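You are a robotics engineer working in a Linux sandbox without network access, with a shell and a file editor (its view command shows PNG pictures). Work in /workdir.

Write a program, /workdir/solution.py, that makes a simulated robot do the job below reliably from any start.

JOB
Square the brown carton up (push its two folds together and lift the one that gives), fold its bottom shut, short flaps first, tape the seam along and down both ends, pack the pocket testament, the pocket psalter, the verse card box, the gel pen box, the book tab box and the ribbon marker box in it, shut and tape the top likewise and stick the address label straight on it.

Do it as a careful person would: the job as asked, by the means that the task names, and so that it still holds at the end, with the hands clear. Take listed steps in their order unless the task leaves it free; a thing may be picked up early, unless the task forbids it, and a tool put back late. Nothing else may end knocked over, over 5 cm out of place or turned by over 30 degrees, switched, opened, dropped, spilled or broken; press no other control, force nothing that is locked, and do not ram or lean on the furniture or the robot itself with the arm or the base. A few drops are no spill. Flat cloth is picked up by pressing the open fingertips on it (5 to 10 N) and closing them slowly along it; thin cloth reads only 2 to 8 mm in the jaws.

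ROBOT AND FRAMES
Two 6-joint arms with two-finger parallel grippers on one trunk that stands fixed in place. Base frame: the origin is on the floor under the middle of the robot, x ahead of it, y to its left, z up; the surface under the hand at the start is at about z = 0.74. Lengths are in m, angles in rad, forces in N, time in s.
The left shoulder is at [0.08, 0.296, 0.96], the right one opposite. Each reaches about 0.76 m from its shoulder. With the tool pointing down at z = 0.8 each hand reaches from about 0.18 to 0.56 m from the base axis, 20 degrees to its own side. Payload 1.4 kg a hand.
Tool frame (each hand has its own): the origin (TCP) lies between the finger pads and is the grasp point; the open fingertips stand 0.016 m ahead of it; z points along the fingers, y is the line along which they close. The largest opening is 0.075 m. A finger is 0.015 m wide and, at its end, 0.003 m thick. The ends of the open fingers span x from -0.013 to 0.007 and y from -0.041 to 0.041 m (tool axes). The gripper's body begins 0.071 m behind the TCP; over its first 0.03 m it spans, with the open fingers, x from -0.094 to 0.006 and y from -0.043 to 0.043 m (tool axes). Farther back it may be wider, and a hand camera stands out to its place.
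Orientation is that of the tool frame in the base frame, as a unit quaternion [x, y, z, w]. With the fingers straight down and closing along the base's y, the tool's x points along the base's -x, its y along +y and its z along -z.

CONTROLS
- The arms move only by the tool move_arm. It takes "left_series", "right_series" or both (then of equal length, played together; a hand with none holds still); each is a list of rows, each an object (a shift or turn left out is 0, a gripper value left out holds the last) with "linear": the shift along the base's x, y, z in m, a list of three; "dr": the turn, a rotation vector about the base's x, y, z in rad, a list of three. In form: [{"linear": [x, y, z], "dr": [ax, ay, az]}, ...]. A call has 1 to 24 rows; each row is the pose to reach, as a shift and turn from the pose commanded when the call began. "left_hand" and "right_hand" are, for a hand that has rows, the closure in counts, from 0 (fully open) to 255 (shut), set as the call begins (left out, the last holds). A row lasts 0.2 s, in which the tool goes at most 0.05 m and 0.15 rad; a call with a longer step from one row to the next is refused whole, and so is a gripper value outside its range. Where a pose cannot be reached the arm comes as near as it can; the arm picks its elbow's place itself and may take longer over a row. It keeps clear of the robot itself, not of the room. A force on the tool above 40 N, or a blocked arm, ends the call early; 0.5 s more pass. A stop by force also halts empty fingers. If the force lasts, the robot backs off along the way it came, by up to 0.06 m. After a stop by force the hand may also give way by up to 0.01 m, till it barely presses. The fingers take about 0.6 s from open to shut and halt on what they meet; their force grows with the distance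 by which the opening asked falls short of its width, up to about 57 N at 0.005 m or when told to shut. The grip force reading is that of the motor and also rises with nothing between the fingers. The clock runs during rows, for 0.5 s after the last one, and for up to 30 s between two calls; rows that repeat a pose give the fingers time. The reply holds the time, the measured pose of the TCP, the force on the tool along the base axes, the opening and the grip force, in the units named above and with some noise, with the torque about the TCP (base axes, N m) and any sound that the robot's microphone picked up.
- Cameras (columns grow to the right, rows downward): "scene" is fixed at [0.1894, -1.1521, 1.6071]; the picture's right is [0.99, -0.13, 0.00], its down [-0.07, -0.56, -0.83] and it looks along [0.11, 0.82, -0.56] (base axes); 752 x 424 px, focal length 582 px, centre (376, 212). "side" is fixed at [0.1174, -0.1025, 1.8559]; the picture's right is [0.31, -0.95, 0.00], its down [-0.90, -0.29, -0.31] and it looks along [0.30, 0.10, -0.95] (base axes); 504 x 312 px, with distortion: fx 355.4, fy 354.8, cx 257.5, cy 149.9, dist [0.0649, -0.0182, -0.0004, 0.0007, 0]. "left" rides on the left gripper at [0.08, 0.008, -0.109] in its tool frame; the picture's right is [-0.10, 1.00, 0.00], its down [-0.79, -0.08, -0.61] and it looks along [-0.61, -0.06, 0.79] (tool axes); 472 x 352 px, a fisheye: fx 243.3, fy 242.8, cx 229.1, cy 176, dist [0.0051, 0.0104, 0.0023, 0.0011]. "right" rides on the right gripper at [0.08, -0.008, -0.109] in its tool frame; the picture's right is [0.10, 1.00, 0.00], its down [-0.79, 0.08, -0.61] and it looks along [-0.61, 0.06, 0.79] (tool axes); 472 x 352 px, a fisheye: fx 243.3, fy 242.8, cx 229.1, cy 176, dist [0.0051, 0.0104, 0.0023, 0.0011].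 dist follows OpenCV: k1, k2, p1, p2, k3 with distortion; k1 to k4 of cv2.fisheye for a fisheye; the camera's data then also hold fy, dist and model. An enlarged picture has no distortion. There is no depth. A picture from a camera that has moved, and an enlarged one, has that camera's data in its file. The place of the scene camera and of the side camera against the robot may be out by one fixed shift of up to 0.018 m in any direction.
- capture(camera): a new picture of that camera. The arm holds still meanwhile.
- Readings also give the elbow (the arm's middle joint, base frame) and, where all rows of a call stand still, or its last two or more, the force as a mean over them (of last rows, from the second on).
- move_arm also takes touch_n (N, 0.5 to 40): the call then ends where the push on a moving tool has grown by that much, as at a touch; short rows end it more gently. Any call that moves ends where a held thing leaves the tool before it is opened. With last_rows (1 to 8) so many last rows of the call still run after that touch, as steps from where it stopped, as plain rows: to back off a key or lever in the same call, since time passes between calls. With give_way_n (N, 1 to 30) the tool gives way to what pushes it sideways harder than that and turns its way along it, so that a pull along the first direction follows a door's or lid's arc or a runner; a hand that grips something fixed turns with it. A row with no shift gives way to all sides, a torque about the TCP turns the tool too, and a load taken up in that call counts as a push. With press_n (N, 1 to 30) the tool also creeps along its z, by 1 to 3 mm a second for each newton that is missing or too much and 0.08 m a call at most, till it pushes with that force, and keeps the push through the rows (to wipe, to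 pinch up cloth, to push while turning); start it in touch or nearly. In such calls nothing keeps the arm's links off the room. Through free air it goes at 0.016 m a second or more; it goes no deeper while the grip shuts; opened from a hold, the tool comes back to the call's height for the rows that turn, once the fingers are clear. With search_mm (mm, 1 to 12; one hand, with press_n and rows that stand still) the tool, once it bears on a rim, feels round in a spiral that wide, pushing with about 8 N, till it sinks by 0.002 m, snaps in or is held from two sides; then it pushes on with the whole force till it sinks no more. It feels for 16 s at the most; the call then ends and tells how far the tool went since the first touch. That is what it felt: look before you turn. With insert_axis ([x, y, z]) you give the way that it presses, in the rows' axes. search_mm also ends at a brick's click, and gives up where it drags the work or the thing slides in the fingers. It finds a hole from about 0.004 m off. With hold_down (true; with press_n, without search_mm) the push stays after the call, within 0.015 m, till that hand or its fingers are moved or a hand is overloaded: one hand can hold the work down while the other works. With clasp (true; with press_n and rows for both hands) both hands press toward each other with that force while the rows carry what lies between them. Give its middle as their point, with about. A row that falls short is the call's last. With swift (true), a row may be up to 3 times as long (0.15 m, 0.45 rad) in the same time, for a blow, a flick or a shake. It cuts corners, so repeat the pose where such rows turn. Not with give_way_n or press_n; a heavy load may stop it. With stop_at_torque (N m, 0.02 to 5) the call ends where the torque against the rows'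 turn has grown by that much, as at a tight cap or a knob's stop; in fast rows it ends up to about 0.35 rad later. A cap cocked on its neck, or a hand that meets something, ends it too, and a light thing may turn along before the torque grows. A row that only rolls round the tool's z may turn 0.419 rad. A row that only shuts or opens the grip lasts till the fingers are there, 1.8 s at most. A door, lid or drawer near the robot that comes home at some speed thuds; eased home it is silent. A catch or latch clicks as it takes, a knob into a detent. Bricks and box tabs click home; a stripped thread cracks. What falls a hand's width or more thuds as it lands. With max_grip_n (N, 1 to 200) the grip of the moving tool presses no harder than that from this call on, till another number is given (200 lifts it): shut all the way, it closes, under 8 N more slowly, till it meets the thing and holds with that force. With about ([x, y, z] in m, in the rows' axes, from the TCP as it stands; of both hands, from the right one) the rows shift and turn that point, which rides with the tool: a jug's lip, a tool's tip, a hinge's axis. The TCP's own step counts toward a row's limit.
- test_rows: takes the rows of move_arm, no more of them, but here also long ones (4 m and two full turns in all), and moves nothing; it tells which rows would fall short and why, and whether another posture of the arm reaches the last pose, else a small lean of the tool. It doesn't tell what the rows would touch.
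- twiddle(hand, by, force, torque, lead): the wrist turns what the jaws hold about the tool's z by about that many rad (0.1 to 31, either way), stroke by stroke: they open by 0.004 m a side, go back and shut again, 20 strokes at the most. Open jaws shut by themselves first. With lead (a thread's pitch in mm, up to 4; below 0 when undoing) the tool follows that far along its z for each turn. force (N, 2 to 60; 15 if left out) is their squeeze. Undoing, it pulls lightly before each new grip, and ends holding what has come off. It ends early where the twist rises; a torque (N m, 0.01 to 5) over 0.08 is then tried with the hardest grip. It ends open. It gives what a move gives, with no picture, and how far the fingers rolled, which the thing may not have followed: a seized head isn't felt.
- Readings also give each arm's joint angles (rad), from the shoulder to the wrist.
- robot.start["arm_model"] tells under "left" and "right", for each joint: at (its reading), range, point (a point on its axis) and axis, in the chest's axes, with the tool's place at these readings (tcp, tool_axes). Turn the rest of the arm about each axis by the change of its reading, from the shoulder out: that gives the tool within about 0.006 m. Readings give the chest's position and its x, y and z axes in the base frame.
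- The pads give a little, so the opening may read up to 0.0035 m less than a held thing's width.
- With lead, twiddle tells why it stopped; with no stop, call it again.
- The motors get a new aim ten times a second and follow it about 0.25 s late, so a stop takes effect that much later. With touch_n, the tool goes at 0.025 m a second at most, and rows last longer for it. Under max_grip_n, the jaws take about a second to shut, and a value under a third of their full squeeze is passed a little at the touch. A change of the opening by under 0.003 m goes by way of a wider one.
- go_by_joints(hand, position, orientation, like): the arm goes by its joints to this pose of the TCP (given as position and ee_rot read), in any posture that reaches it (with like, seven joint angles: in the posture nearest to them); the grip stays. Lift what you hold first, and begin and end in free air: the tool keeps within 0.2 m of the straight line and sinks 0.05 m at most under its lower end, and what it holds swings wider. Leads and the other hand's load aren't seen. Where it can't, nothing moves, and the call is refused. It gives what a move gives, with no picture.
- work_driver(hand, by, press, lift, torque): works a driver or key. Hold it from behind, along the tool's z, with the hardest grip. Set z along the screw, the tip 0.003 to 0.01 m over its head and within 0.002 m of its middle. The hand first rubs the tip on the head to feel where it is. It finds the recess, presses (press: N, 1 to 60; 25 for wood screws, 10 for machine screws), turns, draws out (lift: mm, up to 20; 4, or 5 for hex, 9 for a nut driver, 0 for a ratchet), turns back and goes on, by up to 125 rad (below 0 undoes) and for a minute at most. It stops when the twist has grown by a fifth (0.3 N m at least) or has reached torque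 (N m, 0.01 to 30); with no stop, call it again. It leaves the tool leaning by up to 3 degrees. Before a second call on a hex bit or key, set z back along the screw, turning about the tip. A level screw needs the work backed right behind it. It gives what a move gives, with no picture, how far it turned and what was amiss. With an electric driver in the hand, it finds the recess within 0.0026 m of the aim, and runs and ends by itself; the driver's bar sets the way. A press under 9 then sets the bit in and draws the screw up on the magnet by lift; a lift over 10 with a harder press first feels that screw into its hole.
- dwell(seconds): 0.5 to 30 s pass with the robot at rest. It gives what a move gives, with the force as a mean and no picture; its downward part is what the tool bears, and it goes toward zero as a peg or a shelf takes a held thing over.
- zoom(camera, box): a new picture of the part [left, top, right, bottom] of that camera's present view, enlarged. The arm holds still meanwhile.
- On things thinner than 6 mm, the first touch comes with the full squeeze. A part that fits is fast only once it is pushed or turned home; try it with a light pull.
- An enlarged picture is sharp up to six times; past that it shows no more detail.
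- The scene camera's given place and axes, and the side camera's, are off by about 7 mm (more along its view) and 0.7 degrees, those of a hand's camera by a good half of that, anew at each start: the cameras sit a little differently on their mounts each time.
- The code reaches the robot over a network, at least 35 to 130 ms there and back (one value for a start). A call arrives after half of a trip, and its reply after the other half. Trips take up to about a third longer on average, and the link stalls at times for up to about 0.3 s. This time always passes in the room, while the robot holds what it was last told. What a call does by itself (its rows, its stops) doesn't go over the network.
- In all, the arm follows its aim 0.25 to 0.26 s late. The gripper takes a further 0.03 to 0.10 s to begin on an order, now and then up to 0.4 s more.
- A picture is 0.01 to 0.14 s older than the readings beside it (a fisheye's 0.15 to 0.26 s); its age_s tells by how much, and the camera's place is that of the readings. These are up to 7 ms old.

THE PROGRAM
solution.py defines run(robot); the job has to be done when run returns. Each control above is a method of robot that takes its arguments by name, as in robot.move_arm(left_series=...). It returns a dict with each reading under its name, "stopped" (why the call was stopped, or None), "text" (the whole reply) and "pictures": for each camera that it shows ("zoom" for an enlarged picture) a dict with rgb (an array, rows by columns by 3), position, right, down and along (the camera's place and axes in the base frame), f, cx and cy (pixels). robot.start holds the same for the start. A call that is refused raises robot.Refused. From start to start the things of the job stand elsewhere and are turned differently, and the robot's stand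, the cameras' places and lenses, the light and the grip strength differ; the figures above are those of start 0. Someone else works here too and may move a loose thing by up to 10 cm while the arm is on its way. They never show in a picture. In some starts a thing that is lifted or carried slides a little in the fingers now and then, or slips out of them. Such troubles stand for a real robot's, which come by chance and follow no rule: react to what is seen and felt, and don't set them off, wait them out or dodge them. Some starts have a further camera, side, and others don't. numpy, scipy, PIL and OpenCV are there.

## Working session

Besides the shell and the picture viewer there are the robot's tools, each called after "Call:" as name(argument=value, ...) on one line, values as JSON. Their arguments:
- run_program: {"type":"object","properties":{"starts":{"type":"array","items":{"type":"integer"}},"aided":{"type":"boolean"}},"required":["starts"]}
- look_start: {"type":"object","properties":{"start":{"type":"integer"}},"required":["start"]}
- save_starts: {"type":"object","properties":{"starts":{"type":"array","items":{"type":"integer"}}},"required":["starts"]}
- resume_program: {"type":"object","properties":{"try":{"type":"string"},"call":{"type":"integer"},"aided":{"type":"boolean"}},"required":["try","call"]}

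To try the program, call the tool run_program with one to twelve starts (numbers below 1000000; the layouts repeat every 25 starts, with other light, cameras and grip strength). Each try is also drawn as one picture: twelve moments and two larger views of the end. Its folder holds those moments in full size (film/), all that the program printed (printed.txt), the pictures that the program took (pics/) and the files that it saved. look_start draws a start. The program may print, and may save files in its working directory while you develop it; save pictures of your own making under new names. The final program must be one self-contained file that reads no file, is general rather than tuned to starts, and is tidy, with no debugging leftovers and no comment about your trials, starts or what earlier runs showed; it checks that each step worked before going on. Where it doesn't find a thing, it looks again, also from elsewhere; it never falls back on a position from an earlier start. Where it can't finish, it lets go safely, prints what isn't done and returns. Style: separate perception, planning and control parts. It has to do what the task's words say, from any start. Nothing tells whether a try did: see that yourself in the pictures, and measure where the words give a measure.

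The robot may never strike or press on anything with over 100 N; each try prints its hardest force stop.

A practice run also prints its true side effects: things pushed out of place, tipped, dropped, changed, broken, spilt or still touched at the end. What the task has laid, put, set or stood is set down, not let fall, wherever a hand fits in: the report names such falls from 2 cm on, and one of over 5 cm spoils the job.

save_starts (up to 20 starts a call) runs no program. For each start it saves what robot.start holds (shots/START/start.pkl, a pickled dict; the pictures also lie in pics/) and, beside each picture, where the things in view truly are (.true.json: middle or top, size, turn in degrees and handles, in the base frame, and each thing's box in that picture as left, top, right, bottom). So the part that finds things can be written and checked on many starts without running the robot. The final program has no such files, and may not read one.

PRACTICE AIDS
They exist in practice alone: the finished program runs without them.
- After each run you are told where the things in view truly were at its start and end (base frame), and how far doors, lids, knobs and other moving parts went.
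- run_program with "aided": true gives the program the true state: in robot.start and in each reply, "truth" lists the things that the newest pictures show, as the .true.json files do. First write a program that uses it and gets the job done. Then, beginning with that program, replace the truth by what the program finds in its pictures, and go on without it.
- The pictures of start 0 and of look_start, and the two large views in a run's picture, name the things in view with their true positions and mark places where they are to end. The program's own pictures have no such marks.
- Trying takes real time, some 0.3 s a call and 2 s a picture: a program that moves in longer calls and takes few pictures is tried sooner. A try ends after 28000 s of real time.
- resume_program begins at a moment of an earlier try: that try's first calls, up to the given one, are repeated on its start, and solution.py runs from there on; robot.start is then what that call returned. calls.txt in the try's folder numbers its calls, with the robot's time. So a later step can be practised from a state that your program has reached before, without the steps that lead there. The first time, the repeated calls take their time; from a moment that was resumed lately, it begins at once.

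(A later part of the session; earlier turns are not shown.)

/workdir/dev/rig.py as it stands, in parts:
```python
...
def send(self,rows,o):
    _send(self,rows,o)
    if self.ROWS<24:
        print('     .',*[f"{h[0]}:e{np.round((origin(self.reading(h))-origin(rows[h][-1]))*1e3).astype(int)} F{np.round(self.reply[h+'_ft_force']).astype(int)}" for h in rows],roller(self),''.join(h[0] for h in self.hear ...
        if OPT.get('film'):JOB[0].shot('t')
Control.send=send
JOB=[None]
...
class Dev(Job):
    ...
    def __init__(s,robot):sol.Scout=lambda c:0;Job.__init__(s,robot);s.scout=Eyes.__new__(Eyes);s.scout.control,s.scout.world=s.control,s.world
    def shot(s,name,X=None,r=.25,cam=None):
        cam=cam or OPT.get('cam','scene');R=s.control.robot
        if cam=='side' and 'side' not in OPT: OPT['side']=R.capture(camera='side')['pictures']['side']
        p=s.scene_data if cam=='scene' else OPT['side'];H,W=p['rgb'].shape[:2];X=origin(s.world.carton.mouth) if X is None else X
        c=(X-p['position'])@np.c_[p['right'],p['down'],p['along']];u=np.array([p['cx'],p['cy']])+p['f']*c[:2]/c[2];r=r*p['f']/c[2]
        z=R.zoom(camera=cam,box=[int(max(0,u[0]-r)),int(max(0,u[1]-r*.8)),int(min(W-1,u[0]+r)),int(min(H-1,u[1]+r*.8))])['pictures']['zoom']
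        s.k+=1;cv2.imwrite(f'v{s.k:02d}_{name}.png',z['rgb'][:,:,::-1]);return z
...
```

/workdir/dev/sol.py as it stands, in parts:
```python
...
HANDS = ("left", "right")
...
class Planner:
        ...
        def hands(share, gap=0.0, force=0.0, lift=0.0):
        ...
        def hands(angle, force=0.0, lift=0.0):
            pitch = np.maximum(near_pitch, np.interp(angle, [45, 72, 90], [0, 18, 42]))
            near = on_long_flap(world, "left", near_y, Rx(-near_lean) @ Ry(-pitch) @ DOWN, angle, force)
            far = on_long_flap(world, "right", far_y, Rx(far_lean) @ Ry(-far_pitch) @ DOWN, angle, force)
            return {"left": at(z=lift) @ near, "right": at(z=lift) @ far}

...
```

```bash
cd /workdir && cat src/52_plan_carton.py
```

```text
# ======================================================================================
# Planning: squaring, tumbling and shutting the carton
# ======================================================================================

WORK_X, WORK_Y = (0.385, 0.385, 0.40, 0.43), -0.05      # the best place, by the carton's tumbles
LEFT_FOLD = 0.114
CLASP = 11.0
FLAP_PUSH = 9.5
FLANKS = {"left": (-0.69, 0.17, -0.7), "right": (0, -0.15, -0.99)}     # in the tool frame
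ROOF = 48                           # the angle at which folded long flaps come to rest
OVERFOLD = 153                      # a flap bent this far springs back to level


def wall_corner(angle):
    """Where the right fold is (y, z) when the short walls stand at that angle."""
    return -0.108 - 0.15 * cos(angle), 0.003 + 0.15 * sin(angle)


def brace(ground, pitch, y=LEFT_FOLD, z=0.0):
    """The left hand's shut fingers, set on the table against the left fold."""
    return ground @ at(0, y, z + 0.005 * sin(pitch)) @ Rx(-35) @ Ry(-pitch) @ DOWN @ at(y=0.002) @ FROM_TIP


def prop(ground, y, z, roll, pitch, depth=0.0):
    """The right hand's shut fingers, their flank against the right fold."""
    return ground @ at(0, y, z) @ Rx(roll) @ Ry(-pitch) @ DOWN @ at(0, -0.003 - 0.18 * depth, depth) @ FROM_TIP


def plan_crack(world, most):
    """Push the folds together with up to that force while lifting the right one; then work the creases."""
    ground, (left, right) = world.carton.ground, world.arms.values()
    work = dict(touch=("table",), ignore=("carton",))

    def build(left_pitch, right_pitch, left_x, right_x):
        on_left, on_right = partial(brace, ground @ at(left_x), left_pitch), partial(prop, ground @ at(right_x))

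        def squeeze(lift, force):
            push = rotate(ground, unit(vec(left_x - right_x, 0.37, -lift - 0.005))) * force
            return {"left": left.pressing(on_left(), -push),
                    "right": right.pressing(on_right(-0.256, 0.004 + lift, -5, right_pitch), push)}

        angle = np.r_[15:76:5, 70:29:-10]
        force = np.r_[np.interp(angle[:13], [15, 30, 50], [18, 12, 5]), [1] * 5]
        y, z = wall_corner(angle)
        push = rotate(ground, unit(vec(left_x - right_x, LEFT_FOLD - y, 0.003 - z))) * force[:, None]
        share = (angle - 15) / 75
        arc = on_right(y - 0.001, z, -5 - 10 * share, right_pitch + (12 - right_pitch / 2) * share,
                       0.004 - 0.002 * share)
        return {"hover": Move({"left": on_left(0.125, 0.05), "right": on_right(-0.27, 0.05, -5, right_pitch)},
                              opening=dict.fromkeys(HANDS, 0.0)),
                "lower": Move({"left": on_left(z=0.012), "right": on_right(-0.27, 0.004, -5, right_pitch)},
                              0.02, **work),
                "brace": Move({"left": on_left(z=-0.0005)}, 0.004, 1, **work),
                "meet": Move({"right": on_right(-0.253, 0.004, -5, right_pitch)}, 0.005, 1, **work),
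                "load": Move(squeeze(0, 6), 0.008, **work),
                "lift": Move(squeeze(0.025, 14), 0.008, **work),
                "crack": Move(squeeze(0.025, most), 0.006, 1, **work),
                "crease": Move({"left": left.pressing(on_left(z=0 * z), -push * (1, 1, 0)),
                                "right": right.pressing(arc, push)}, 0.016, **work),
                "free": Move({"left": on_left([0.118, 0.125], np.array([0.005, 0.05])),
                              "right": shift(rotate(ground, vec(0, -0.015, [0, 0.05]))) @ arc[-1]}, **work)}

    return Planner(world).tune(build, left_pitch=(0, 0, 20), right_pitch=(0, -10, 20),
                               left_x=(0, -0.03, 0.025), right_x=(0, -0.03, 0.025))


def plan_raise(world):
    """Straddle the lifted fold and carry it past upright, so that it springs back square."""
    start, (left, right) = world.carton.ground, world.arms.values()
    first = world.carton.wall
    work = dict(touch=("table",), ignore=("carton",))

    def build(slide, left_pitch, right_pitch):
        end = on_table(start[0, 3], start[1, 3] - slide)

        def fork(ground, angle, roll, lift=0.0, back=0.0):
            y, z = wall_corner(angle)
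            return (ground @ at(0, y + 0.043 - back, z + 0.002 + lift) @ Rx(roll) @ Ry(-right_pitch)
                    @ DOWN @ at(-0.004, -0.025) @ FROM_TIP)

        def over(angle, down, sideways=0.0):
            tool = fork(end, angle, np.interp(angle, [100, 135], [25, 10]))
            return {"right": right.pressing(tool, vec(0, sideways, -down))}

        up = np.linspace(first, 100, 24)
        ground = blend(start, end, np.interp(up, [55, 92], [0, 1]))
        lift = np.interp(up, [45, 55, 92, 100], [0, 0.008, 0.008, 0])
        push = rotate(ground, vec(y=np.interp(up, [30, 50, 90], [2, 6, 4])))
        carry = fork(ground, up, 25, 0.005 + lift, np.interp(up, [60, 90], [-0.008, 0]))
        on, back = np.arange(103, 137, 3), np.arange(135, 89, -5)
        return {"hover": Move({"left": brace(start, left_pitch, 0.125, 0.05),
                               "right": fork(start, first, 25, 0.04, 0.01)},
                              opening={"left": 0.0, "right": 0.05}, **work),
                "lower": Move({"left": brace(start, left_pitch, z=0.012),
                               "right": fork(start, first, 25, 0.005, 0.01)}, 0.02, **work),
                "brace": Move({"left": brace(start, left_pitch)}, 0.004, **work),
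                "raise": Move({"left": left.pressing(brace(ground, left_pitch, z=lift), -push),
                               "right": right.pressing(carry, push)}, 0.01, 1, **work),
                "pin": Move(over(101, 13, 2.5), 0.005, 1, **work),
                "clear": Move({"left": at(0, [0.015, 0.05, 0.16], [0.015, 0.1, 0.14])
                               @ brace(end, left_pitch)}, **work),
                "over": Move(over(on, np.interp(on, [100, 135], [13, 10]),
                                  np.interp(on, [100, 120], [2.5, 0])), 0.012, 22, **work),
                "back": Move(over(back, np.interp(back, [90, 135], [1, 5])), 0.015, **work),
                "free": Move({"right": at(0, [-0.02, -0.1], 0.045) @ over(90, 0)["right"]}, 0.015, **work)}

    wanted = float(np.clip(start[1, 3] - WORK_Y, 0.04, 0.07))
    return Planner(world).tune(build, slide=(wanted, 0.02, 0.09), left_pitch=(0, 0, 25),
                               right_pitch=(10, 5, 25))


def work_place(world, tumbles):
    """The ranges of x, y and yaw in which the hands and the tape gun reach all of the carton."""
    slack = np.array([0, -1, 1]) * (1 if tumbles % 2 else 3)
    x = np.clip(np.clip(WORK_X[tumbles], *world.zone[:2]) + 0.015 * slack, *world.zone[:2])
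    y = np.clip(np.clip(WORK_Y, *world.zone[2:]) + 0.015 * slack, *world.zone[2:])
    return dict(x=x, y=y, yaw=np.interp(y[0], [-0.12, -0.05, 0.03], [1, 4, 8.5]) + 3 * slack)


def at_work_place(world):
    ground = world.carton.ground
    ranges = np.array(list(work_place(world, world.carton.tumbles).values()))
    now = np.r_[origin(ground)[:2], heading(ground)]
    return np.all(np.abs(now - np.clip(now, ranges[:, 1], ranges[:, 2])) < (0.018, 0.025, 5))


def plan_carry(world, tumbles):
    """Clasp the carton by its short walls and bring it to the work place.

    tumbles: 1 to give it a quarter turn on the way, top away from the robot, else 0.
    """
    carton = world.carton
    work = dict(ignore=("carton",))

    def build(x, y, yaw, height, left_dip, right_dip, left_cone, right_cone, cone_gain):
        goal = replace(carton, ground=on_table(x, y, yaw), tumbles=carton.tumbles + tumbles)
        grasps = {"left": (left_dip, left_cone), "right": (right_dip, right_cone)}

        def hands(share, gap=0.0, force=0.0, lift=0.0):
            share = np.asarray(share, float)
            body = at(z=lift) @ blend(carton.middle, goal.middle, share) @ Ry(90 * tumbles * share)
            paths = {}
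            for hand, (dip, cone) in grasps.items():
                s = SIDE[hand]
                tool = (body @ at(0, s * (END_WALL + np.asarray(gap)), height)
                        @ Ry(dip - 90) @ Rx(s * (np.minimum(cone + cone_gain * share, 48) - 90)) @ Rz(90 * s) @ DOWN
                        @ at(-0.006) @ FROM_TIP)
                paths[hand] = world.arms[hand].pressing(tool, rotate(body, vec(y=-s * force)))
            return paths

        share = np.linspace(0, 1, 7)
        corners = np.concatenate([corners_of(solid) for solid in carton.solids()])
        swept = place(blend(carton.middle, goal.middle, share) @ Ry(90 * tumbles * share)
                      @ inverse(carton.middle), corners)
        lift = TABLE + 0.015 + 0.025 * tumbles - swept[..., 2].min(1)
        return {"hover": Move(hands(0, 0.03, lift=0.02), opening=dict.fromkeys(HANDS, 0.057)),
                "near": Move(hands(0, 0.012), 0.02, **work),
                "clasp": Move(hands(0, force=CLASP), 0.006, 2, **work),
                "turn": Move(hands(share, force=CLASP, lift=lift), 0.015, **work),
                "land": Move(hands(1, force=CLASP, lift=-0.001), 0.004, 1, **work),
                "free": Move(hands([1, 1], [0.015, 0.03], lift=[0.003, 0.03]), 0.012, **work)}

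    standing = carton.tumbles % 2
    return Planner(world).tune(
        build, 400, **work_place(world, carton.tumbles + tumbles),
        height=(0.005, -0.01, 0.012) if standing else (0.025, 0.005, 0.04),
        left_dip=(38, 10, 65), right_dip=(28, 10, 65), left_cone=(35, 25, 46),
        right_cone=(35, 25, 46), cone_gain=(5, -5, 20))


def on_short_flap(world, hand, angle, force=0.0, x=-0.015, radius=0.05, attitude=None):
    """A fingertip on the outside of the short flap on the hand's side."""
    s, angle, middle = SIDE[hand], np.asarray(angle, float), world.carton.middle
    along, out = vec(0, -s * sin(angle), cos(angle)), vec(0, s * cos(angle), sin(angle))
    spot = vec(x, s * HALF_LENGTH, SHORT_HINGE) + radius * along + 0.003 * out
    if attitude is None:
        attitude = Rx(-s * np.interp(angle, [0, 110, OVERFOLD], [42, 24, 8])) @ Ry(-11)
    push = -rotate(middle, out) * (np.clip(angle / 30, 0, 1) * force)[..., None]
    return world.arms[hand].pressing(middle @ shift(spot) @ attitude @ DOWN @ FROM_TIP, push)


def plan_short_flaps(world):
    """Fold the short flaps in.

    A short flap stays level only if it is bent far into the carton. Over the goods there is no
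    room for that, so there the right one is pinned down until the near flap covers it.
    """
    work = dict(ignore=("carton", "packed"))
    left, right = (partial(on_short_flap, world, hand) for hand in HANDS)
    fold, bend, back = np.linspace(-5, 108, 10), np.linspace(117, OVERFOLD, 5), [130, 110, 90, 90]
    out = at(z=[0, 0, 0, 0.105])

    def build(pin_x, pin_lean):
        moves = {"hover": Move({"left": at(y=0.03) @ left(0), "right": at(y=-0.03) @ right(0)},
                               opening=dict.fromkeys(HANDS, 0.0)),
                 "fold": Move({"left": left(fold, 3.5), "right": right(fold, 3.5)}, 0.01, **work)}
        if not world.packed:
            return {**moves,
                    "bend": Move({"left": left(bend, 3.5), "right": right(bend, 3.5)}, 0.012, 25, **work),
                    "out": Move({"left": out @ left(back), "right": out @ right(back)}, 0.03, **work)}
        pin = partial(right, x=pin_x, radius=0.055, attitude=Rx(pin_lean) @ Ry(-5) @ Rz(90))
        return {**moves,
                "bend": Move({"left": left(bend, 3.5)}, 0.012, 25, **work),
                "out": Move({"left": out @ left(back), "right": at(z=[0, 0, 0.04, 0.08]) @ right([80, 55, 55, 55])},
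                            0.03, **work),
                "turn": Move({"right": at(z=[0.08, 0]) @ pin(52)}, **work),
                "pin": Move({"right": pin([70, 90, 109, 109], [0, 2, 3, 12])}, 0.012, **work),
                "unpin": Move({"right": at(z=[0.01, 0.06, 0.125]) @ pin(109)}, 0.02, **work)}

    return Planner(world).tune(build, 30, pin_x=(0.028, 0.02, 0.04), pin_lean=(25, 12, 38))


def on_long_flap(world, hand, y, attitude, angle, force=0.0):
    """The left fingers on the near long flap, or the right ones on the far one.

    Two fingertips that face each other leave the empty carton in place. A lone one would slide
    down its flap, so there a slanted flank bears on the free edge until the tip takes over.
    """
    s, angle, middle = SIDE[hand], np.asarray(angle, float), world.carton.middle
    along, out = vec(s * sin(angle), 0, cos(angle)), vec(-s * cos(angle), 0, sin(angle))
    tip, steep = (FLAP - 0.019) * along + 0.004 * out, angle
    if world.packed:
        flank = unit(rotate(attitude, FLANKS[hand]) * (1, 0, 1))
        overlap = np.interp(angle, [0, 25], [0.032, 0.022])[..., None]
        tip = FLAP * along - overlap * flank + vec(-s * 0.004, 0, 0.003)
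        tip += out * np.maximum(0.003 - (tip * out).sum(-1, keepdims=True), 0)
        steep = np.maximum(np.degrees(np.arccos(flank[..., 2])) - 8, angle)
    push = vec(s * cos(steep), 0, -sin(steep)) * (np.clip(angle / 18, 0, 1) * force)[..., None]
    tool = middle @ at(-s * HALF_WIDTH, y, LONG_HINGE) @ shift(tip) @ attitude @ FROM_TIP
    return world.arms[hand].pressing(tool, rotate(middle, push))


def plan_long_flaps(world):
    """Fold the long flaps down; they spring back to lean toward each other like a roof."""
    work = dict(ignore=("carton", "packed"))
    near_y, far_y = (0.012, -0.025) if world.packed else (0.004, -0.004)

    def build(near_pitch, near_lean, far_pitch, far_lean):
        def hands(angle, force=0.0, lift=0.0):
            pitch = np.maximum(near_pitch, np.interp(angle, [45, 72, 90], [0, 18, 42]))
            near = on_long_flap(world, "left", near_y, Rx(-near_lean) @ Ry(-pitch) @ DOWN, angle, force)
            far = on_long_flap(world, "right", far_y, Rx(far_lean) @ Ry(-far_pitch) @ DOWN, angle, force)
            return {"left": at(z=lift) @ near, "right": at(z=lift) @ far}

        return {"hover": Move(hands(-14, lift=0.045), opening=dict.fromkeys(HANDS, 0.0)),
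                "lower": Move(hands(-14), 0.015, **work),
                "fold": Move(hands(np.linspace(0, 90, 11), FLAP_PUSH), 0.008, **work),
                "press": Move(hands(90, FLAP_PUSH + 5), 0.008, 20, **work),
                "free": Move(hands([75, 60, 45, 35, 35], lift=[0, 0, 0, 0.01, 0.06]), 0.015, **work)}

    near_pitch, far_pitch = ((3, -3, 9), (32, 26, 38)) if world.packed else ((42, 38, 50), (-12, -20, 6))
    return Planner(world).tune(build, 100, near_pitch=near_pitch, near_lean=(46, 38, 54),
                               far_pitch=far_pitch, far_lean=(52, 42, 60))
```

```bash
cd /workdir && for s in 203 204 210 211 218; do echo $s $(grep '^== step' runs/066_start$s/log.txt | awk '{print $3":"$5}'); done; tools/sol "src='066_start203',step=2,upto=4,tries=2,shots=('tack.roll 3','strip.set','strip.press','strip.roll 3','strip_end.down','carry.turn')"
```

```text
203 0:0 1:80 2:122
204 0:0 1:76 2:121 3:145 4:167
210 0:0 1:75 2:143 3:166 4:188
211 0:0 1:81 2:146 3:168 4:213 5:361 6:431 7:455 8:478 9:504
218 0:0 1:84 2:128 3:151 4:194
```

Call:
resume_program(try="066_start203", call=122, aided=true)

```text
start 203: the program ran to its end; ended at 510 s after 79 calls; force stops 0; side effects: none; picture: runs/069_start203/film.png
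truly, at the start (base frame, m): brown carton middle [0.32, -0.058, 0.742], turned -87.0 degrees; pocket testament middle [0.248, 0.171, 0.752], turned 7.0 degrees; brown carton inside top [0.276, -0.06, 0.818], turned -87.0 degrees; pocket psalter middle [0.243, 0.303, 0.749], turned -29.0 degrees; verse card box middle [0.373, 0.131, 0.752], turned -111.0 degrees; gel pen box middle [0.478, 0.249, 0.751], turned -177.0 degrees; book tab box middle [0.366, 0.241, 0.75], turned 45.0 degrees; ribbon marker box middle [0.595, 0.188, 0.75], turned 12.0 degrees; address label middle [0.255, -0.53, 0.815], turned -88.0 degrees; brown carton left wall middle [0.318, -0.023, 0.748], turned to 2.0 degrees (shut 90.0, open 0.0); brown carton back wall middle [0.329, -0.207, 0.751], turned to 178.0 degrees (shut 90.0, open 0.0); brown carton front bottom flap middle [0.232, -0.063, 0.742], turned to 0.0 degrees (shut 90.0, open 0.0); brown carton left bottom flap middle [0.233, -0.028, 0.748], turned to 0.0 degrees (shut 90.0, open 0.0); brown carton front top flap middle [0.409, -0.052, 0.742], turned to 0.0 degrees (shut 90.0, open 0.0); brown carton left top flap middle [0.403, -0.018, 0.748], turned to 0.0 degrees (shut 90.0, open 0.0); brown carton back bottom flap middle [0.24, -0.212, 0.751], turned to 0.0 degrees (shut 90.0, open 0.0)
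truly, at the end (base frame, m): brown carton middle [0.237, -0.052, 0.866], turned -67.0 degrees; pocket testament middle [0.248, 0.171, 0.752], turned 7.0 degrees; brown carton inside top [0.308, -0.022, 0.911], turned -67.0 degrees; pocket psalter middle [0.243, 0.303, 0.749], turned -29.0 degrees; verse card box middle [0.373, 0.131, 0.752], turned -111.0 degrees; gel pen box middle [0.478, 0.249, 0.751], turned -177.0 degrees; book tab box middle [0.366, 0.241, 0.75], turned 45.0 degrees; ribbon marker box middle [0.595, 0.188, 0.75], turned 12.0 degrees; address label middle [0.255, -0.53, 0.815], turned -88.0 degrees; brown carton left bottom flap middle [0.268, 0.087, 0.938], turned to -48.5 degrees (shut 90.0, open 0.0); brown carton right bottom flap middle [0.357, -0.152, 0.951], turned to -6.5 degrees (shut 90.0, open 0.0); brown carton front bottom flap middle [0.263, -0.041, 0.943], turned to 46.6 degrees (shut 90.0, open 0.0); brown carton left wall middle [0.27, 0.058, 0.866], turned to 72.1 degrees (shut 90.0, open 0.0); brown carton back bottom flap middle [0.379, -0.042, 0.953], turned to 18.5 degrees (shut 90.0, open 0.0); brown carton right wall middle [0.357, -0.148, 0.866], turned to 72.1 degrees (shut 90.0, open 0.0); brown carton back wall middle [0.39, -0.037, 0.866], turned to 107.9 degrees (shut 90.0, open 0.0)
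truly, parts that move: brown carton left wall turns from 90 (shut) to 0 (open) degrees: 2 at the start, 2 to 90.5 on the way, 72.1 at the end; brown carton back wall turns from 90 (shut) to 0 (open) degrees: 178 at the start, 89.5 to 178 on the way, 107.9 at the end; brown carton front bottom flap turns from 90 (shut) to 0 (open) degrees: 0 at the start, 0 to 89.7 on the way, 46.6 at the end; brown carton left bottom flap turns from 90 (shut) to 0 (open) degrees: 0 at the start, -88.6 to 0 on the way, -48.5 at the end; brown carton front top flap turns from 90 (shut) to 0 (open) degrees: 0 at the start, 0 to 0.8 on the way, 0.8 at the end; brown carton left top flap turns from 90 (shut) to 0 (open) degrees: 0 at the start, 0 to 1.2 on the way, 0.8 at the end; brown carton back bottom flap turns from 90 (shut) to 0 (open) degrees: 0 at the start, -0.1 to 37.9 on the way, 18.5 at the end; brown carton right bottom flap turns from 90 (shut) to 0 (open) degrees: -0 at the start, -17.5 to 1.5 on the way, -6.5 at the end
```

```bash
cd /workdir; cut -c1-230 runs/069_start203/log.txt | head -60; ls runs/069_start203/*.png
```

```text
== step 2 call 122 265s cpu 0 stand it bottom up
 plan carry 0.57 8.1s x=0.386 y=-0.0674 yaw=0.256 height=0.0391 left_dip=30 right_dip=19.8 left_cone=38.2 right_cone=38.4 cone_gain=7.3 turn:l.joint[3]=0.57[ -19   10   33   18   44 -115]
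  *129 stayed True q 0.57@3 0s
  #130 carry.near l:e[-1  0 -1] F[-1  2  4] r:e[-1  1  0] F[-1 -2  2]  | carton[0.323, -0.099, 0.742] y-88.0 t0
  #131 carry.clasp l:e[ 7  7 -6] F[-4 18  0] r:e[11 -9 -5] F[  0 -15   4]  | carton[0.329, -0.093, 0.742] y-87.0 t0
  #133 carry.turn l:e[-1  0  1] F[-9  1  2] r:e[ 0 -1  0] F[-6  0  1]  | carton[0.324, -0.056, 0.863] y-61.0 t77 lw=58
  #135 carry.land l:e[-1 -1  3] F[-2  1  2] r:e[1 0 2] F[-2  0  2]  | carton[0.322, -0.068, 0.866] y-57.0 t90 lw=58
  #136 carry.free l:e[ 0 -2 -1] F[ 0  0 -3] r:e[ 1  1 -1] F[ 3  0 -1]  | carton[0.322, -0.072, 0.866] y-59.0 t90 lw=64
  *145 find_carton 395,-32,30 t1 w90 2/9/6/-11 true 0,0,-1 t1 w64 0/0/0/1 q 0.55 0.17 1s
== step 3 call 145 330s cpu 10 fold the bottom
 plan carry -0.64 7.7s x=0.387 y=-0.0674 yaw=2.82 height=0.012 left_dip=23.8 right_dip=26.6 left_cone=46 right_cone=43.6 cone_gain=8.81 hover:l.joint[0]=-0.64[ -45   14   89  -79  -28 -117]
  *153 stayed False q 0.26@1 0s
  *163 find_carton 413,-62,31 t1 w87 2/4/-1/-3 true 20,-36,-1 t1 w71 0/-0/0/2 q 0.60 2s
 plan carry 0.34 7.6s x=0.386 y=-0.0694 yaw=2.94 height=0.012 left_dip=19.6 right_dip=28.7 left_cone=46 right_cone=46 cone_gain=2.22 hover:r.free[0]=0.34(body/fixed) near:r.free[0]=0.34(body/fixed)
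  #168 carry.near l:e[-1  0 -1] F[1 1 5] r:e[ 0 -1 -2] F[ 6 -3 -2]  | carton[0.324, -0.077, 0.866] y-58.0 t90 lw=73
  #169 carry.clasp l:e[ 0  2 -3] F[-1  2 -7] r:e[ 2 -2 -5] F[ 5 -4 -3]  | carton[0.288, -0.118, 0.867] y-35.0 t90 lw=60
  #170 carry.turn l:e[ 1  2 -2] F[-1  1  0] r:e[ 1 -1 -1] F[ 2 -2 -2]  | carton[0.245, -0.056, 0.871] y-64.0 t87 lw=59
  #172 carry.land l:e[1 0 0] F[-1  1  4] r:e[ 1 -1 -1] F[-1 -2  2]  | carton[0.244, -0.05, 0.868] y-65.0 t90 lw=57
  #173 carry.free l:e[ 1 -1  1] F[ 2 -1 -6] r:e[ 0 -1 -1] F[ 1  1 -4]  | carton[0.243, -0.061, 0.866] y-66.0 t90 lw=64
  *182 find_carton 327,-34,20 t1 w67 39/1/2/8 true 7,-5,-4 t1 w64 0/-0/0/1 q 0.62 0.46 1s
 plan long_flaps 0.65 1.7s near_pitch=41.3 near_lean=42.6 far_pitch=2.35 far_lean=53.3 free:arms[0]=0.65
  #186 long_flaps.lower l:e[-1  0  0] F[0 0 3] r:e[ 0 -2 -3] F[6 2 0]  | carton[0.243, -0.061, 0.866] y-66.0 t90 lw=64
  #187 long_flaps.fold l:e[ 15 -29  38] F[-4  0 15] r:e[11 20 28] F[ 4  4 14]  | carton[0.235, -0.056, 0.864] y-67.0 t90 bb=38 fb=77 lb=-61 lw=61 rb=-18
  #188 long_flaps.press l:e[ 19 -40  42] F[ 0 -3 11] r:e[12 16 18] F[ 6  3 13]  | carton[0.228, -0.059, 0.862] y-67.0 t88 bb=22 lb=-89 lw=57 rb=-10
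  #189 long_flaps.free l:e[ 0  0 -2] F[ 1  1 -3] r:e[ 1 -1 -3] F[-4  0 -2]  | carton[0.237, -0.052, 0.866] y-67.0 t90 bb=18 fb=47 lb=-48 lw=72 rb=-6
  *195 find_carton 316,-25,23 t1 w72 39/17/-2/6 true 2,-4,0 t1 w72 47/18/-48/-6 q 0.52 0.61 0.58 0.56 0.60 3s
fold the bottom: a flap still stands up
 plan carry -2.14 7.7s x=0.383 y=-0.0674 yaw=4.35 height=0.012 left_dip=35.7 right_dip=14.5 left_cone=45.2 right_cone=39.2 cone_gain=2.85 hover:l.joint[0]=-2.14[ -43  -31   97  -35  -13 -124]
fold the bottom: there is no room for the hands
FAIL gave up
runs/069_start203/film.png
runs/069_start203/v01_carry.turn.png
runs/069_start203/v02_carry.turn.png
runs/069_start203/v03_setback196.png
runs/069_start203/v04_setback198.png
```

```bash
cd /workdir && tools/sol "src='066_start203',step=2,upto=2,tries=1,trace={'carry.turn':3},film=1,shots=('carry.clasp',)"
```

```text
(no output)
```

Call:
resume_program(try="066_start203", call=122, aided=true)

```text
start 203: the program ran to its end; ended at 341 s after 43 calls; force stops 0; side effects: none; picture: runs/070_start203/film.png
truly, at the start (base frame, m): brown carton middle [0.32, -0.058, 0.742], turned -87.0 degrees; pocket testament middle [0.248, 0.171, 0.752], turned 7.0 degrees; brown carton inside top [0.276, -0.06, 0.818], turned -87.0 degrees; pocket psalter middle [0.243, 0.303, 0.749], turned -29.0 degrees; verse card box middle [0.373, 0.131, 0.752], turned -111.0 degrees; gel pen box middle [0.478, 0.249, 0.751], turned -177.0 degrees; book tab box middle [0.366, 0.241, 0.75], turned 45.0 degrees; ribbon marker box middle [0.595, 0.188, 0.75], turned 12.0 degrees; address label middle [0.255, -0.53, 0.815], turned -88.0 degrees; brown carton left wall middle [0.318, -0.023, 0.748], turned to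 2.0 degrees (shut 90.0, open 0.0); brown carton back wall middle [0.329, -0.207, 0.751], turned to 178.0 degrees (shut 90.0, open 0.0); brown carton front bottom flap middle [0.232, -0.063, 0.742], turned to 0.0 degrees (shut 90.0, open 0.0); brown carton left bottom flap middle [0.233, -0.028, 0.748], turned to 0.0 degrees (shut 90.0, open 0.0); brown carton front top flap middle [0.409, -0.052, 0.742], turned to 0.0 degrees (shut 90.0, open 0.0); brown carton left top flap middle [0.403, -0.018, 0.748], turned to 0.0 degrees (shut 90.0, open 0.0); brown carton back bottom flap middle [0.24, -0.212, 0.751], turned to 0.0 degrees (shut 90.0, open 0.0)
truly, at the end (base frame, m): brown carton middle [0.33, -0.054, 0.742], turned -47.0 degrees; pocket testament middle [0.248, 0.171, 0.752], turned 7.0 degrees; pocket psalter middle [0.243, 0.303, 0.749], turned -29.0 degrees; verse card box middle [0.375, 0.135, 0.752], turned -111.0 degrees; gel pen box middle [0.478, 0.249, 0.751], turned -177.0 degrees; book tab box middle [0.366, 0.241, 0.75], turned 45.0 degrees; ribbon marker box middle [0.595, 0.188, 0.75], turned 12.0 degrees; address label middle [0.255, -0.53, 0.815], turned -88.0 degrees; brown carton back bottom flap middle [0.294, -0.146, 0.889], turned to 0.0 degrees (shut 90.0, open 0.0); brown carton back wall middle [0.359, -0.086, 0.889], turned to 106.8 degrees (shut 90.0, open 0.0); brown carton left wall middle [0.269, 0.012, 0.816], turned to 73.2 degrees (shut 90.0, open 0.0); brown carton left top flap middle [0.331, 0.07, 0.816], turned to -0.2 degrees (shut 90.0, open 0.0); brown carton right bottom flap middle [0.358, -0.209, 0.815], turned to 1.2 degrees (shut 90.0, open 0.0); brown carton left bottom flap middle [0.206, -0.045, 0.816],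 turned to 0.0 degrees (shut 90.0, open 0.0); brown carton back top flap middle [0.424, -0.025, 0.889], turned to 0.3 degrees (shut 90.0, open 0.0); brown carton right wall middle [0.42, -0.152, 0.815], turned to 73.2 degrees (shut 90.0, open 0.0)
truly, parts that move: brown carton left wall turns from 90 (shut) to 0 (open) degrees: 2 at the start, 2 to 90.5 on the way, 73.2 at the end; brown carton back wall turns from 90 (shut) to 0 (open) degrees: 178 at the start, 89.5 to 178 on the way, 106.8 at the end; brown carton front bottom flap turns from 90 (shut) to 0 (open) degrees: 0 at the start, 0 to 1.2 on the way, 1.2 at the end; brown carton left bottom flap turns from 90 (shut) to 0 (open) degrees: 0 at the start, 0 to 0 on the way, 0 at the end; brown carton front top flap turns from 90 (shut) to 0 (open) degrees: 0 at the start, 0 to 1 on the way, 1 at the end; brown carton left top flap turns from 90 (shut) to 0 (open) degrees: 0 at the start, -0.7 to 1.2 on the way, -0.2 at the end; brown carton back bottom flap turns from 90 (shut) to 0 (open) degrees: 0 at the start, 0 to 0 on the way, 0 at the end; brown carton right bottom flap turns from 90 (shut) to 0 (open) degrees: -0 at the start, -0 to 1.6 on the way, 1.2 at the end
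```

```bash
cd /workdir; cut -c1-200 runs/070_start203/log.txt | head -30; tools/v 4 480 'v0[1-8]*' 203 070
```

```text
== step 2 call 122 265s cpu 0 stand it bottom up
 plan carry 0.57 7.0s x=0.386 y=-0.0674 yaw=0.256 height=0.0391 left_dip=30 right_dip=19.8 left_cone=38.2 right_cone=38.4 cone_gain=7.3 turn:l.joint[3]=0.57[ -19   10   33   18   44 -115]
  *129 stayed True q 0.56@3 0s
  #130 carry.near l:e[-1  0 -1] F[0 1 4] r:e[0 0 1] F[ 0 -1  2]  | carton[0.323, -0.099, 0.742] y-88.0 t0
  #131 carry.clasp l:e[ 7  7 -5] F[-5 20  4] r:e[12 -9 -5] F[  0 -16   4]  | carton[0.328, -0.093, 0.742] y-87.0 t0
     . l:e[  9  10 -13] F[ 2 13 -6] r:e[12 -8 -8] F[ 2 -9 -6]   carton[0.327, -0.092, 0.774] y-88.0 t2
     . l:e[  9  12 -18] F[-2 10 -6] r:e[ 9 -7 -7] F[  2 -11  -4]   carton[0.317, -0.088, 0.796] y-89.0 t12 lw=87
     . l:e[  7  13 -21] F[-1 11 -5] r:e[ 9 -8 -8] F[  0 -12  -2]   carton[0.31, -0.086, 0.817] y-89.0 t23 lw=86
     . l:e[  4  13 -20] F[-6 12 -2] r:e[  9  -9 -10] F[ -3 -10   0]   carton[0.302, -0.082, 0.84] y-88.0 t34 lw=87
     . l:e[  2  13 -19] F[-6 12 -2] r:e[  8 -10 -12] F[ -4 -10  -1]   carton[0.297, -0.08, 0.859] y-87.0 t45 lw=87
     . l:e[  0  13 -18] F[-8 12 -2] r:e[  5 -11 -13] F[ -4 -10  -2]   carton[0.293, -0.077, 0.874] y-87.0 t56 lw=87
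     . l:e[-5  7 -9] F[-7  4 -1] r:e[  4  -7 -11] F[-2 -4 -2]   carton[0.294, -0.062, 0.865] y-71.0 t59 lw=69
     . l:e[-1  0  0] F[-8  0  1] r:e[ 0 -2 -2] F[-6 -1  0]   carton[0.336, -0.032, 0.837] y-66.0 t46 lw=56
     . l:e[-1 -1  3] F[-5  0  2] r:e[ 0 -1 -2] F[-6  0  1]   carton[0.342, -0.031, 0.838] y-65.0 t50 lw=55
  #150 carry.turn l:e[-1 -1  3] F[-5  0  2] r:e[ 0 -1 -2] F[-6  0  1]  | carton[0.342, -0.031, 0.838] y-65.0 t50 lw=55
  #151 carry.land l:e[ 0 -2  5] F[-3  0  3] r:e[0 0 0] F[-1 -1  2]  | carton[0.331, -0.03, 0.83] y-66.0 t47 lw=49
  #152 carry.free l:e[ 0 -2 -1] F[ 0  0 -3] r:e[ 1  0 -2] F[-3  1 -2]  | carton[0.33, -0.054, 0.742] y-47.0 t0
  *161 find_carton 331,-53,42 t0 w70 true -6,0,-1 t0 w73 q 0.15 0.56 1s
stand it bottom up: the carton has not turned
FAIL gave up
```

View /workdir/view/a.png

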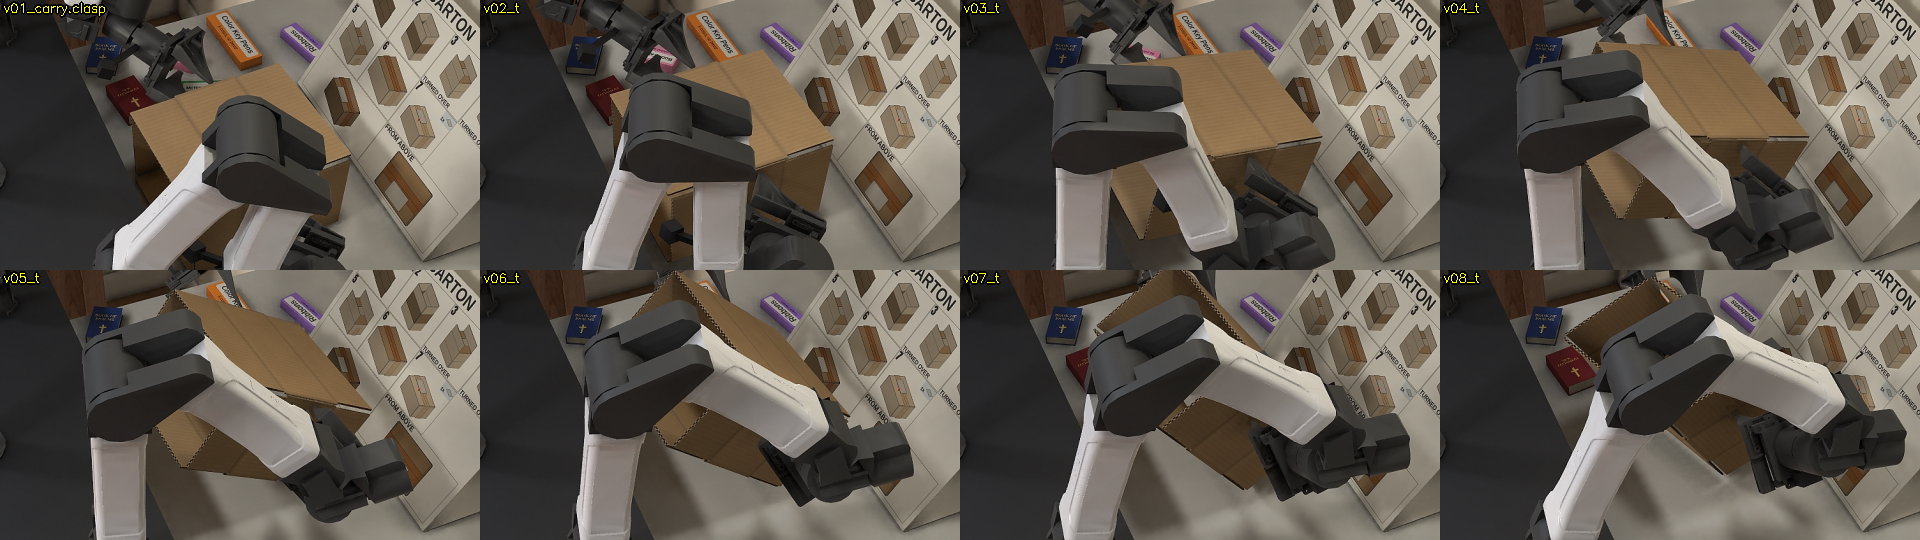

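```bash
cd /workdir && tools/ed <<'E'
sub('dev/rig.py',"""        if OPT.get('film'):JOB[0].shot('t')
""","""        if OPT.get('film')=='hands':JOB[0].hands('t')
        elif OPT.get('film'):JOB[0].shot('t')
""")
sub('dev/rig.py',"""    def shot(s,name""","""    def hands(s,name):
        s.k+=1;cv2.imwrite(f'v{s.k:02d}_{name}.png',np.vstack([s.control.robot.capture(camera=h)['pictures'][h]['rgb'] for h in HANDS])[:,:,::-1])
    def shot(s,name""")
E
tools/sol "src='066_start203',step=2,upto=2,tries=1,trace={'carry.turn':2},film='hands'"; sed -n 1,141p src/20_arm.py
```

```text
# ======================================================================================
# Models: the arms
# ======================================================================================

DOWN = Ry(180)                      # fingers straight down, camera toward the robot
FROM_TIP = at(z=-0.015)             # the TCP as seen from the fingertips
FULL_OPENING = 0.075

JOINT_LOW = np.array([-2.583, -1.536, -1.536, -1.536, -1.536, -2.059])
JOINT_HIGH = np.array([2.583, 2.059, 1.483, 1.536, 1.536, 2.059])
JOINT_STIFFNESS = np.array([280, 280, 280, 13.5, 13.5, 12.0])          # N m / rad
JOINT_FLEX = np.radians([0, 0.045, 0, 0.5, 0.7, 0])                    # unread, per N m
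JOINT_PLAY = np.radians([0, 0.25, 0.1, 0.1, 0.1, 0])
LINK_MASSES = ((1, (0, 0, 0.13), 1.4), (2, (0.12, 0, 0.05), 1.0), (3, (0.05, 0, 0.02), 0.45),
               (4, (0.03, 0, 0), 0.4), (5, (0.08, 0, 0), 0.6))
LINK_OFFSETS = (at(0.02), at(z=0.264), at(0.245, 0, 0.06), at(0.074))
FLANGE = at(0.1663, 0, -0.044) @ Ry(90)


def arm_spheres():
    """Balls that cover an arm: link, centre, radius and the finger (-1, 0, 1) they ride on."""
    rods = [(0, (0, 0, -0.04), (0.01, 0, 0), 0.052, 2, 0),
            (1, (0, 0, 0.05), (0, 0, 0.264), 0.042, 5, 0),
            (2, (0.05, 0, 0.06), (0.245, 0, 0.06), 0.038, 6, 0),
            (3, (0.03, 0, 0.04), (0.03, 0, 0.04), 0.034, 1, 0),
            (3, (0.074, 0, 0.055), (0.074, 0, 0), 0.035, 3, 0),
            (6, (-0.044, 0, -0.14), (-0.044, 0, -0.1), 0.031, 3, 0),
            (6, (-0.083, -0.035, -0.08), (-0.083, 0.035, -0.08), 0.012, 4, 0),
            (6, (-0.005, -0.035, -0.08), (-0.005, 0.035, -0.08), 0.012, 4, 0),
            (6, (0.01, 0, -0.125), (0.06, 0, -0.125), 0.008, 4, 0),
            (6, (0.088, 0, -0.119), (0.088, 0, -0.119), 0.02, 1, 0)]
    for s in (-1, 1):
        rods += [(6, (0, s * 0.002, 0.011), (-0.002, s * 0.008, -0.022), 0.004, 4, s),
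                 (6, (-0.004, s * 0.009, -0.036), (-0.004, s * 0.017, -0.06), 0.008, 3, s),
                 (6, (-0.02, s * 0.003, -0.006), (-0.078, s * 0.016, -0.062), 0.006, 5, s)]
    balls = [(link, centre, radius, finger) for link, a, b, radius, count, finger in rods
             for centre in np.linspace(a, b, count)]
    return [np.array(column) for column in zip(*balls)]


BALL_LINK, BALL_CENTRE, BALL_RADIUS, BALL_FINGER = arm_spheres()
MOVING_BALLS = np.flatnonzero(BALL_LINK > 0)
BODY_BALLS = np.flatnonzero((BALL_LINK > 0) & ((BALL_FINGER == 0) | (BALL_CENTRE[:, 2] < -0.03)))
LIMB_BALLS = np.flatnonzero(BALL_LINK <= 2)[:-1]
TOOL_BALLS = np.flatnonzero(BALL_LINK == 6)[3:]


class Arm:
    """One arm's kinematics, with the errors by which it differs from its readings.

    errors: six joint offsets, the twist of the arm's foot and the twist of its camera.
    """

    ERROR_SPREAD = np.r_[np.radians([1, 1, 1, 3, 3, 3]), [0.012] * 3, np.radians([0.6, 0.6, 0.01]),
                         [0.004] * 3, np.radians([0.4] * 3)]

    def __init__(self, hand, errors=np.zeros(18)):
        self.hand = hand
        self.errors = errors
        self.foot = at(0.06, 0.3 * SIDE[hand], 0.96)
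        self.misplacement = self.foot @ twist(errors[6:12]) @ inverse(self.foot)
        self.camera_twist = twist(errors[12:])

    def frames(self, q):
        """The nominal frames of the six links and of the tool."""
        a = np.degrees(np.moveaxis(q, -1, 0))
        frames = [self.foot @ Rz(a[0])]
        for offset, joint in zip(LINK_OFFSETS, (Ry(a[1]), Ry(a[2]), Ry(a[3]), Rz(-a[4]))):
            frames.append(frames[-1] @ offset @ joint)
        frames.append(frames[-1] @ Rx(a[5]))
        return frames + [frames[-1] @ FLANGE]

    def solve(self, T):
        """Nominal joint angles for a tool pose, and the reach that is left (negative: too far)."""
        wrist = inverse(self.foot) @ T @ inverse(FLANGE)
        x, y, z = np.moveaxis(origin(wrist), -1, 0)
        q1 = np.arctan2(y, x)
        M = Rz(-np.degrees(q1)) @ wrist
        q5 = -np.arcsin(np.clip(M[..., 1, 0], -1, 1))
        pitch = np.arctan2(-M[..., 2, 0], M[..., 0, 0])
        q6 = np.arctan2(-M[..., 1, 2], M[..., 1, 1])
        out, up = np.hypot(x, y) - 0.02 - 0.074 * np.cos(pitch), z + 0.074 * np.sin(pitch)
        upper, fore, span = 0.264, np.hypot(0.245, 0.06), np.hypot(out, up)
        bend = np.arccos(np.clip((span ** 2 - upper ** 2 - fore ** 2) / (2 * upper * fore), -1, 1))
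        q2 = np.arctan2(out, up) - np.arctan2(fore * np.sin(bend), upper + fore * np.cos(bend))
        q3 = bend - np.arctan2(0.245, 0.06)
        q4 = (pitch - q2 - q3 + np.pi) % (2 * np.pi) - np.pi
        return np.stack([q1, q2, q3, q4, q5, q6], -1), upper + fore - span

    @staticmethod
    def torques(frames, link, point, force):
        """The joint torques of a force (base axes) at a point of a link."""
        spot = origin(frames[link]) + rotate(frames[link], point)
        torque = np.zeros(spot.shape[:-1] + (6,))
        for joint, (axis, sign) in enumerate(((2, 1), (1, 1), (1, 1), (1, 1), (2, -1), (0, 1))):
            if joint <= link:
                moment = np.cross(spot - origin(frames[joint]), force)
                torque[..., joint] = sign * (frames[joint][..., :3, axis] * moment).sum(-1)
        return torque

    def sag(self, q):
        """How far the arm's weight bends the joints beyond their readings."""
        frames = self.frames(q)
        load = sum(self.torques(frames, link, centre, (0, 0, -9.81 * mass))
                   for link, centre, mass in LINK_MASSES)
        return JOINT_FLEX * load + JOINT_PLAY * np.tanh(load / 0.05)

    def tool(self, q, sag=None):
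        """Where the tool truly is when the joints read q."""
        sag = self.sag(q) if sag is None else sag
        return self.misplacement @ self.frames(q + self.errors[:6] + sag)[-1]

    def posture(self, T):
        """The joint readings, sag aside, of a true tool pose, and their room (rad) to a limit."""
        q, slack = self.solve(inverse(self.misplacement) @ T)
        q = q - self.errors[:6]
        room = np.minimum(q - JOINT_LOW, JOINT_HIGH - q).min(-1)
        return q, np.minimum(room, 8 * slack)

    def true(self, reading):
        return self.tool(self.solve(reading)[0])

    def reading(self, T):
        """The pose to command so that the tool truly gets to T, within the joints' ranges."""
        q = self.posture(T)[0]
        q = np.clip(q - self.sag(q), JOINT_LOW + 0.01, JOINT_HIGH - 0.01)
        q[..., 2] = np.maximum(q[..., 2], -1.15)
        return self.frames(q)[-1]

    def pressing(self, T, force, point=(0, 0, 0.015)):
        """The pose to aim at so that the soft arm, held up at T, exerts the force there."""
        q = self.solve(inverse(self.misplacement) @ T)[0]
        frames = self.frames(q)
        bent = self.frames(q + self.torques(frames, 6, point, force) / JOINT_STIFFNESS)
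        return T @ inverse(frames[-1]) @ bent[-1]

    def balls(self, q, opening, true=True):
        """The centres of the covering balls, truly or as the robot's own checks see them."""
        frames = np.stack(self.frames(q + self.errors[:6] if true else q), -3)
        frames = (self.misplacement @ frames if true else frames)[..., BALL_LINK, :, :]
        return origin(frames) + rotate(frames, BALL_CENTRE + vec(y=BALL_FINGER * opening / 2))
```

Call:
resume_program(try="066_start203", call=122, aided=true)

```text
start 203: the program ran to its end; ended at 345 s after 66 calls; force stops 0; side effects: kit carton front bottom is still touched; picture: runs/071_start203/film.png
truly, at the start (base frame, m): brown carton middle [0.32, -0.058, 0.742], turned -87.0 degrees; pocket testament middle [0.248, 0.171, 0.752], turned 7.0 degrees; brown carton inside top [0.276, -0.06, 0.818], turned -87.0 degrees; pocket psalter middle [0.243, 0.303, 0.749], turned -29.0 degrees; verse card box middle [0.373, 0.131, 0.752], turned -111.0 degrees; gel pen box middle [0.478, 0.249, 0.751], turned -177.0 degrees; book tab box middle [0.366, 0.241, 0.75], turned 45.0 degrees; ribbon marker box middle [0.595, 0.188, 0.75], turned 12.0 degrees; address label middle [0.255, -0.53, 0.815], turned -88.0 degrees; brown carton left wall middle [0.318, -0.023, 0.748], turned to 2.0 degrees (shut 90.0, open 0.0); brown carton back wall middle [0.329, -0.207, 0.751], turned to 178.0 degrees (shut 90.0, open 0.0); brown carton front bottom flap middle [0.232, -0.063, 0.742], turned to 0.0 degrees (shut 90.0, open 0.0); brown carton left bottom flap middle [0.233, -0.028, 0.748], turned to 0.0 degrees (shut 90.0, open 0.0); brown carton front top flap middle [0.409, -0.052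, 0.742], turned to 0.0 degrees (shut 90.0, open 0.0); brown carton left top flap middle [0.403, -0.018, 0.748], turned to 0.0 degrees (shut 90.0, open 0.0); brown carton back bottom flap middle [0.24, -0.212, 0.751], turned to 0.0 degrees (shut 90.0, open 0.0)
truly, at the end (base frame, m): brown carton middle [0.293, -0.067, 0.803], turned -64.0 degrees; pocket testament middle [0.248, 0.171, 0.752], turned 7.0 degrees; brown carton inside top [0.293, -0.067, 0.891], turned -64.0 degrees; pocket psalter middle [0.243, 0.303, 0.749], turned -29.0 degrees; verse card box middle [0.373, 0.131, 0.752], turned -111.0 degrees; gel pen box middle [0.478, 0.249, 0.751], turned -177.0 degrees; book tab box middle [0.366, 0.241, 0.75], turned 45.0 degrees; ribbon marker box middle [0.595, 0.188, 0.75], turned 12.0 degrees; address label middle [0.255, -0.53, 0.815], turned -88.0 degrees; brown carton back bottom flap middle [0.306, -0.098, 0.977], turned to 0.0 degrees (shut 90.0, open 0.0); brown carton right bottom flap middle [0.316, -0.198, 0.909], turned to 1.2 degrees (shut 90.0, open 0.0); brown carton left bottom flap middle [0.219, 0.003, 0.91], turned to 0.0 degrees (shut 90.0, open 0.0); brown carton left wall middle [0.285, 0.035, 0.868], turned to 76.9 degrees (shut 90.0, open 0.0); brown carton back wall middle [0.375, -0.064, 0.933], turned to 103.1 degrees (shut 90.0, open 0.0); brown carton right wall middle [0.383, -0.166, 0.867], turned to 76.9 degrees (shut 90.0, open 0.0); brown carton front bottom flap middle [0.224, -0.1, 0.847], turned to 0.3 degrees (shut 90.0, open 0.0)
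truly, parts that move: brown carton left wall turns from 90 (shut) to 0 (open) degrees: 2 at the start, 2 to 90.5 on the way, 76.9 at the end; brown carton back wall turns from 90 (shut) to 0 (open) degrees: 178 at the start, 89.5 to 178 on the way, 103.1 at the end; brown carton front bottom flap turns from 90 (shut) to 0 (open) degrees: 0 at the start, 0 to 0.3 on the way, 0.3 at the end; brown carton left bottom flap turns from 90 (shut) to 0 (open) degrees: 0 at the start, 0 to 0 on the way, 0 at the end; brown carton front top flap turns from 90 (shut) to 0 (open) degrees: 0 at the start, 0 to 0 on the way, 0 at the end; brown carton left top flap turns from 90 (shut) to 0 (open) degrees: 0 at the start, 0 to 1.2 on the way, 0.3 at the end; brown carton back bottom flap turns from 90 (shut) to 0 (open) degrees: 0 at the start, 0 to 0 on the way, 0 at the end; brown carton right bottom flap turns from 90 (shut) to 0 (open) degrees: -0 at the start, -0 to 1.7 on the way, 1.2 at the end
```

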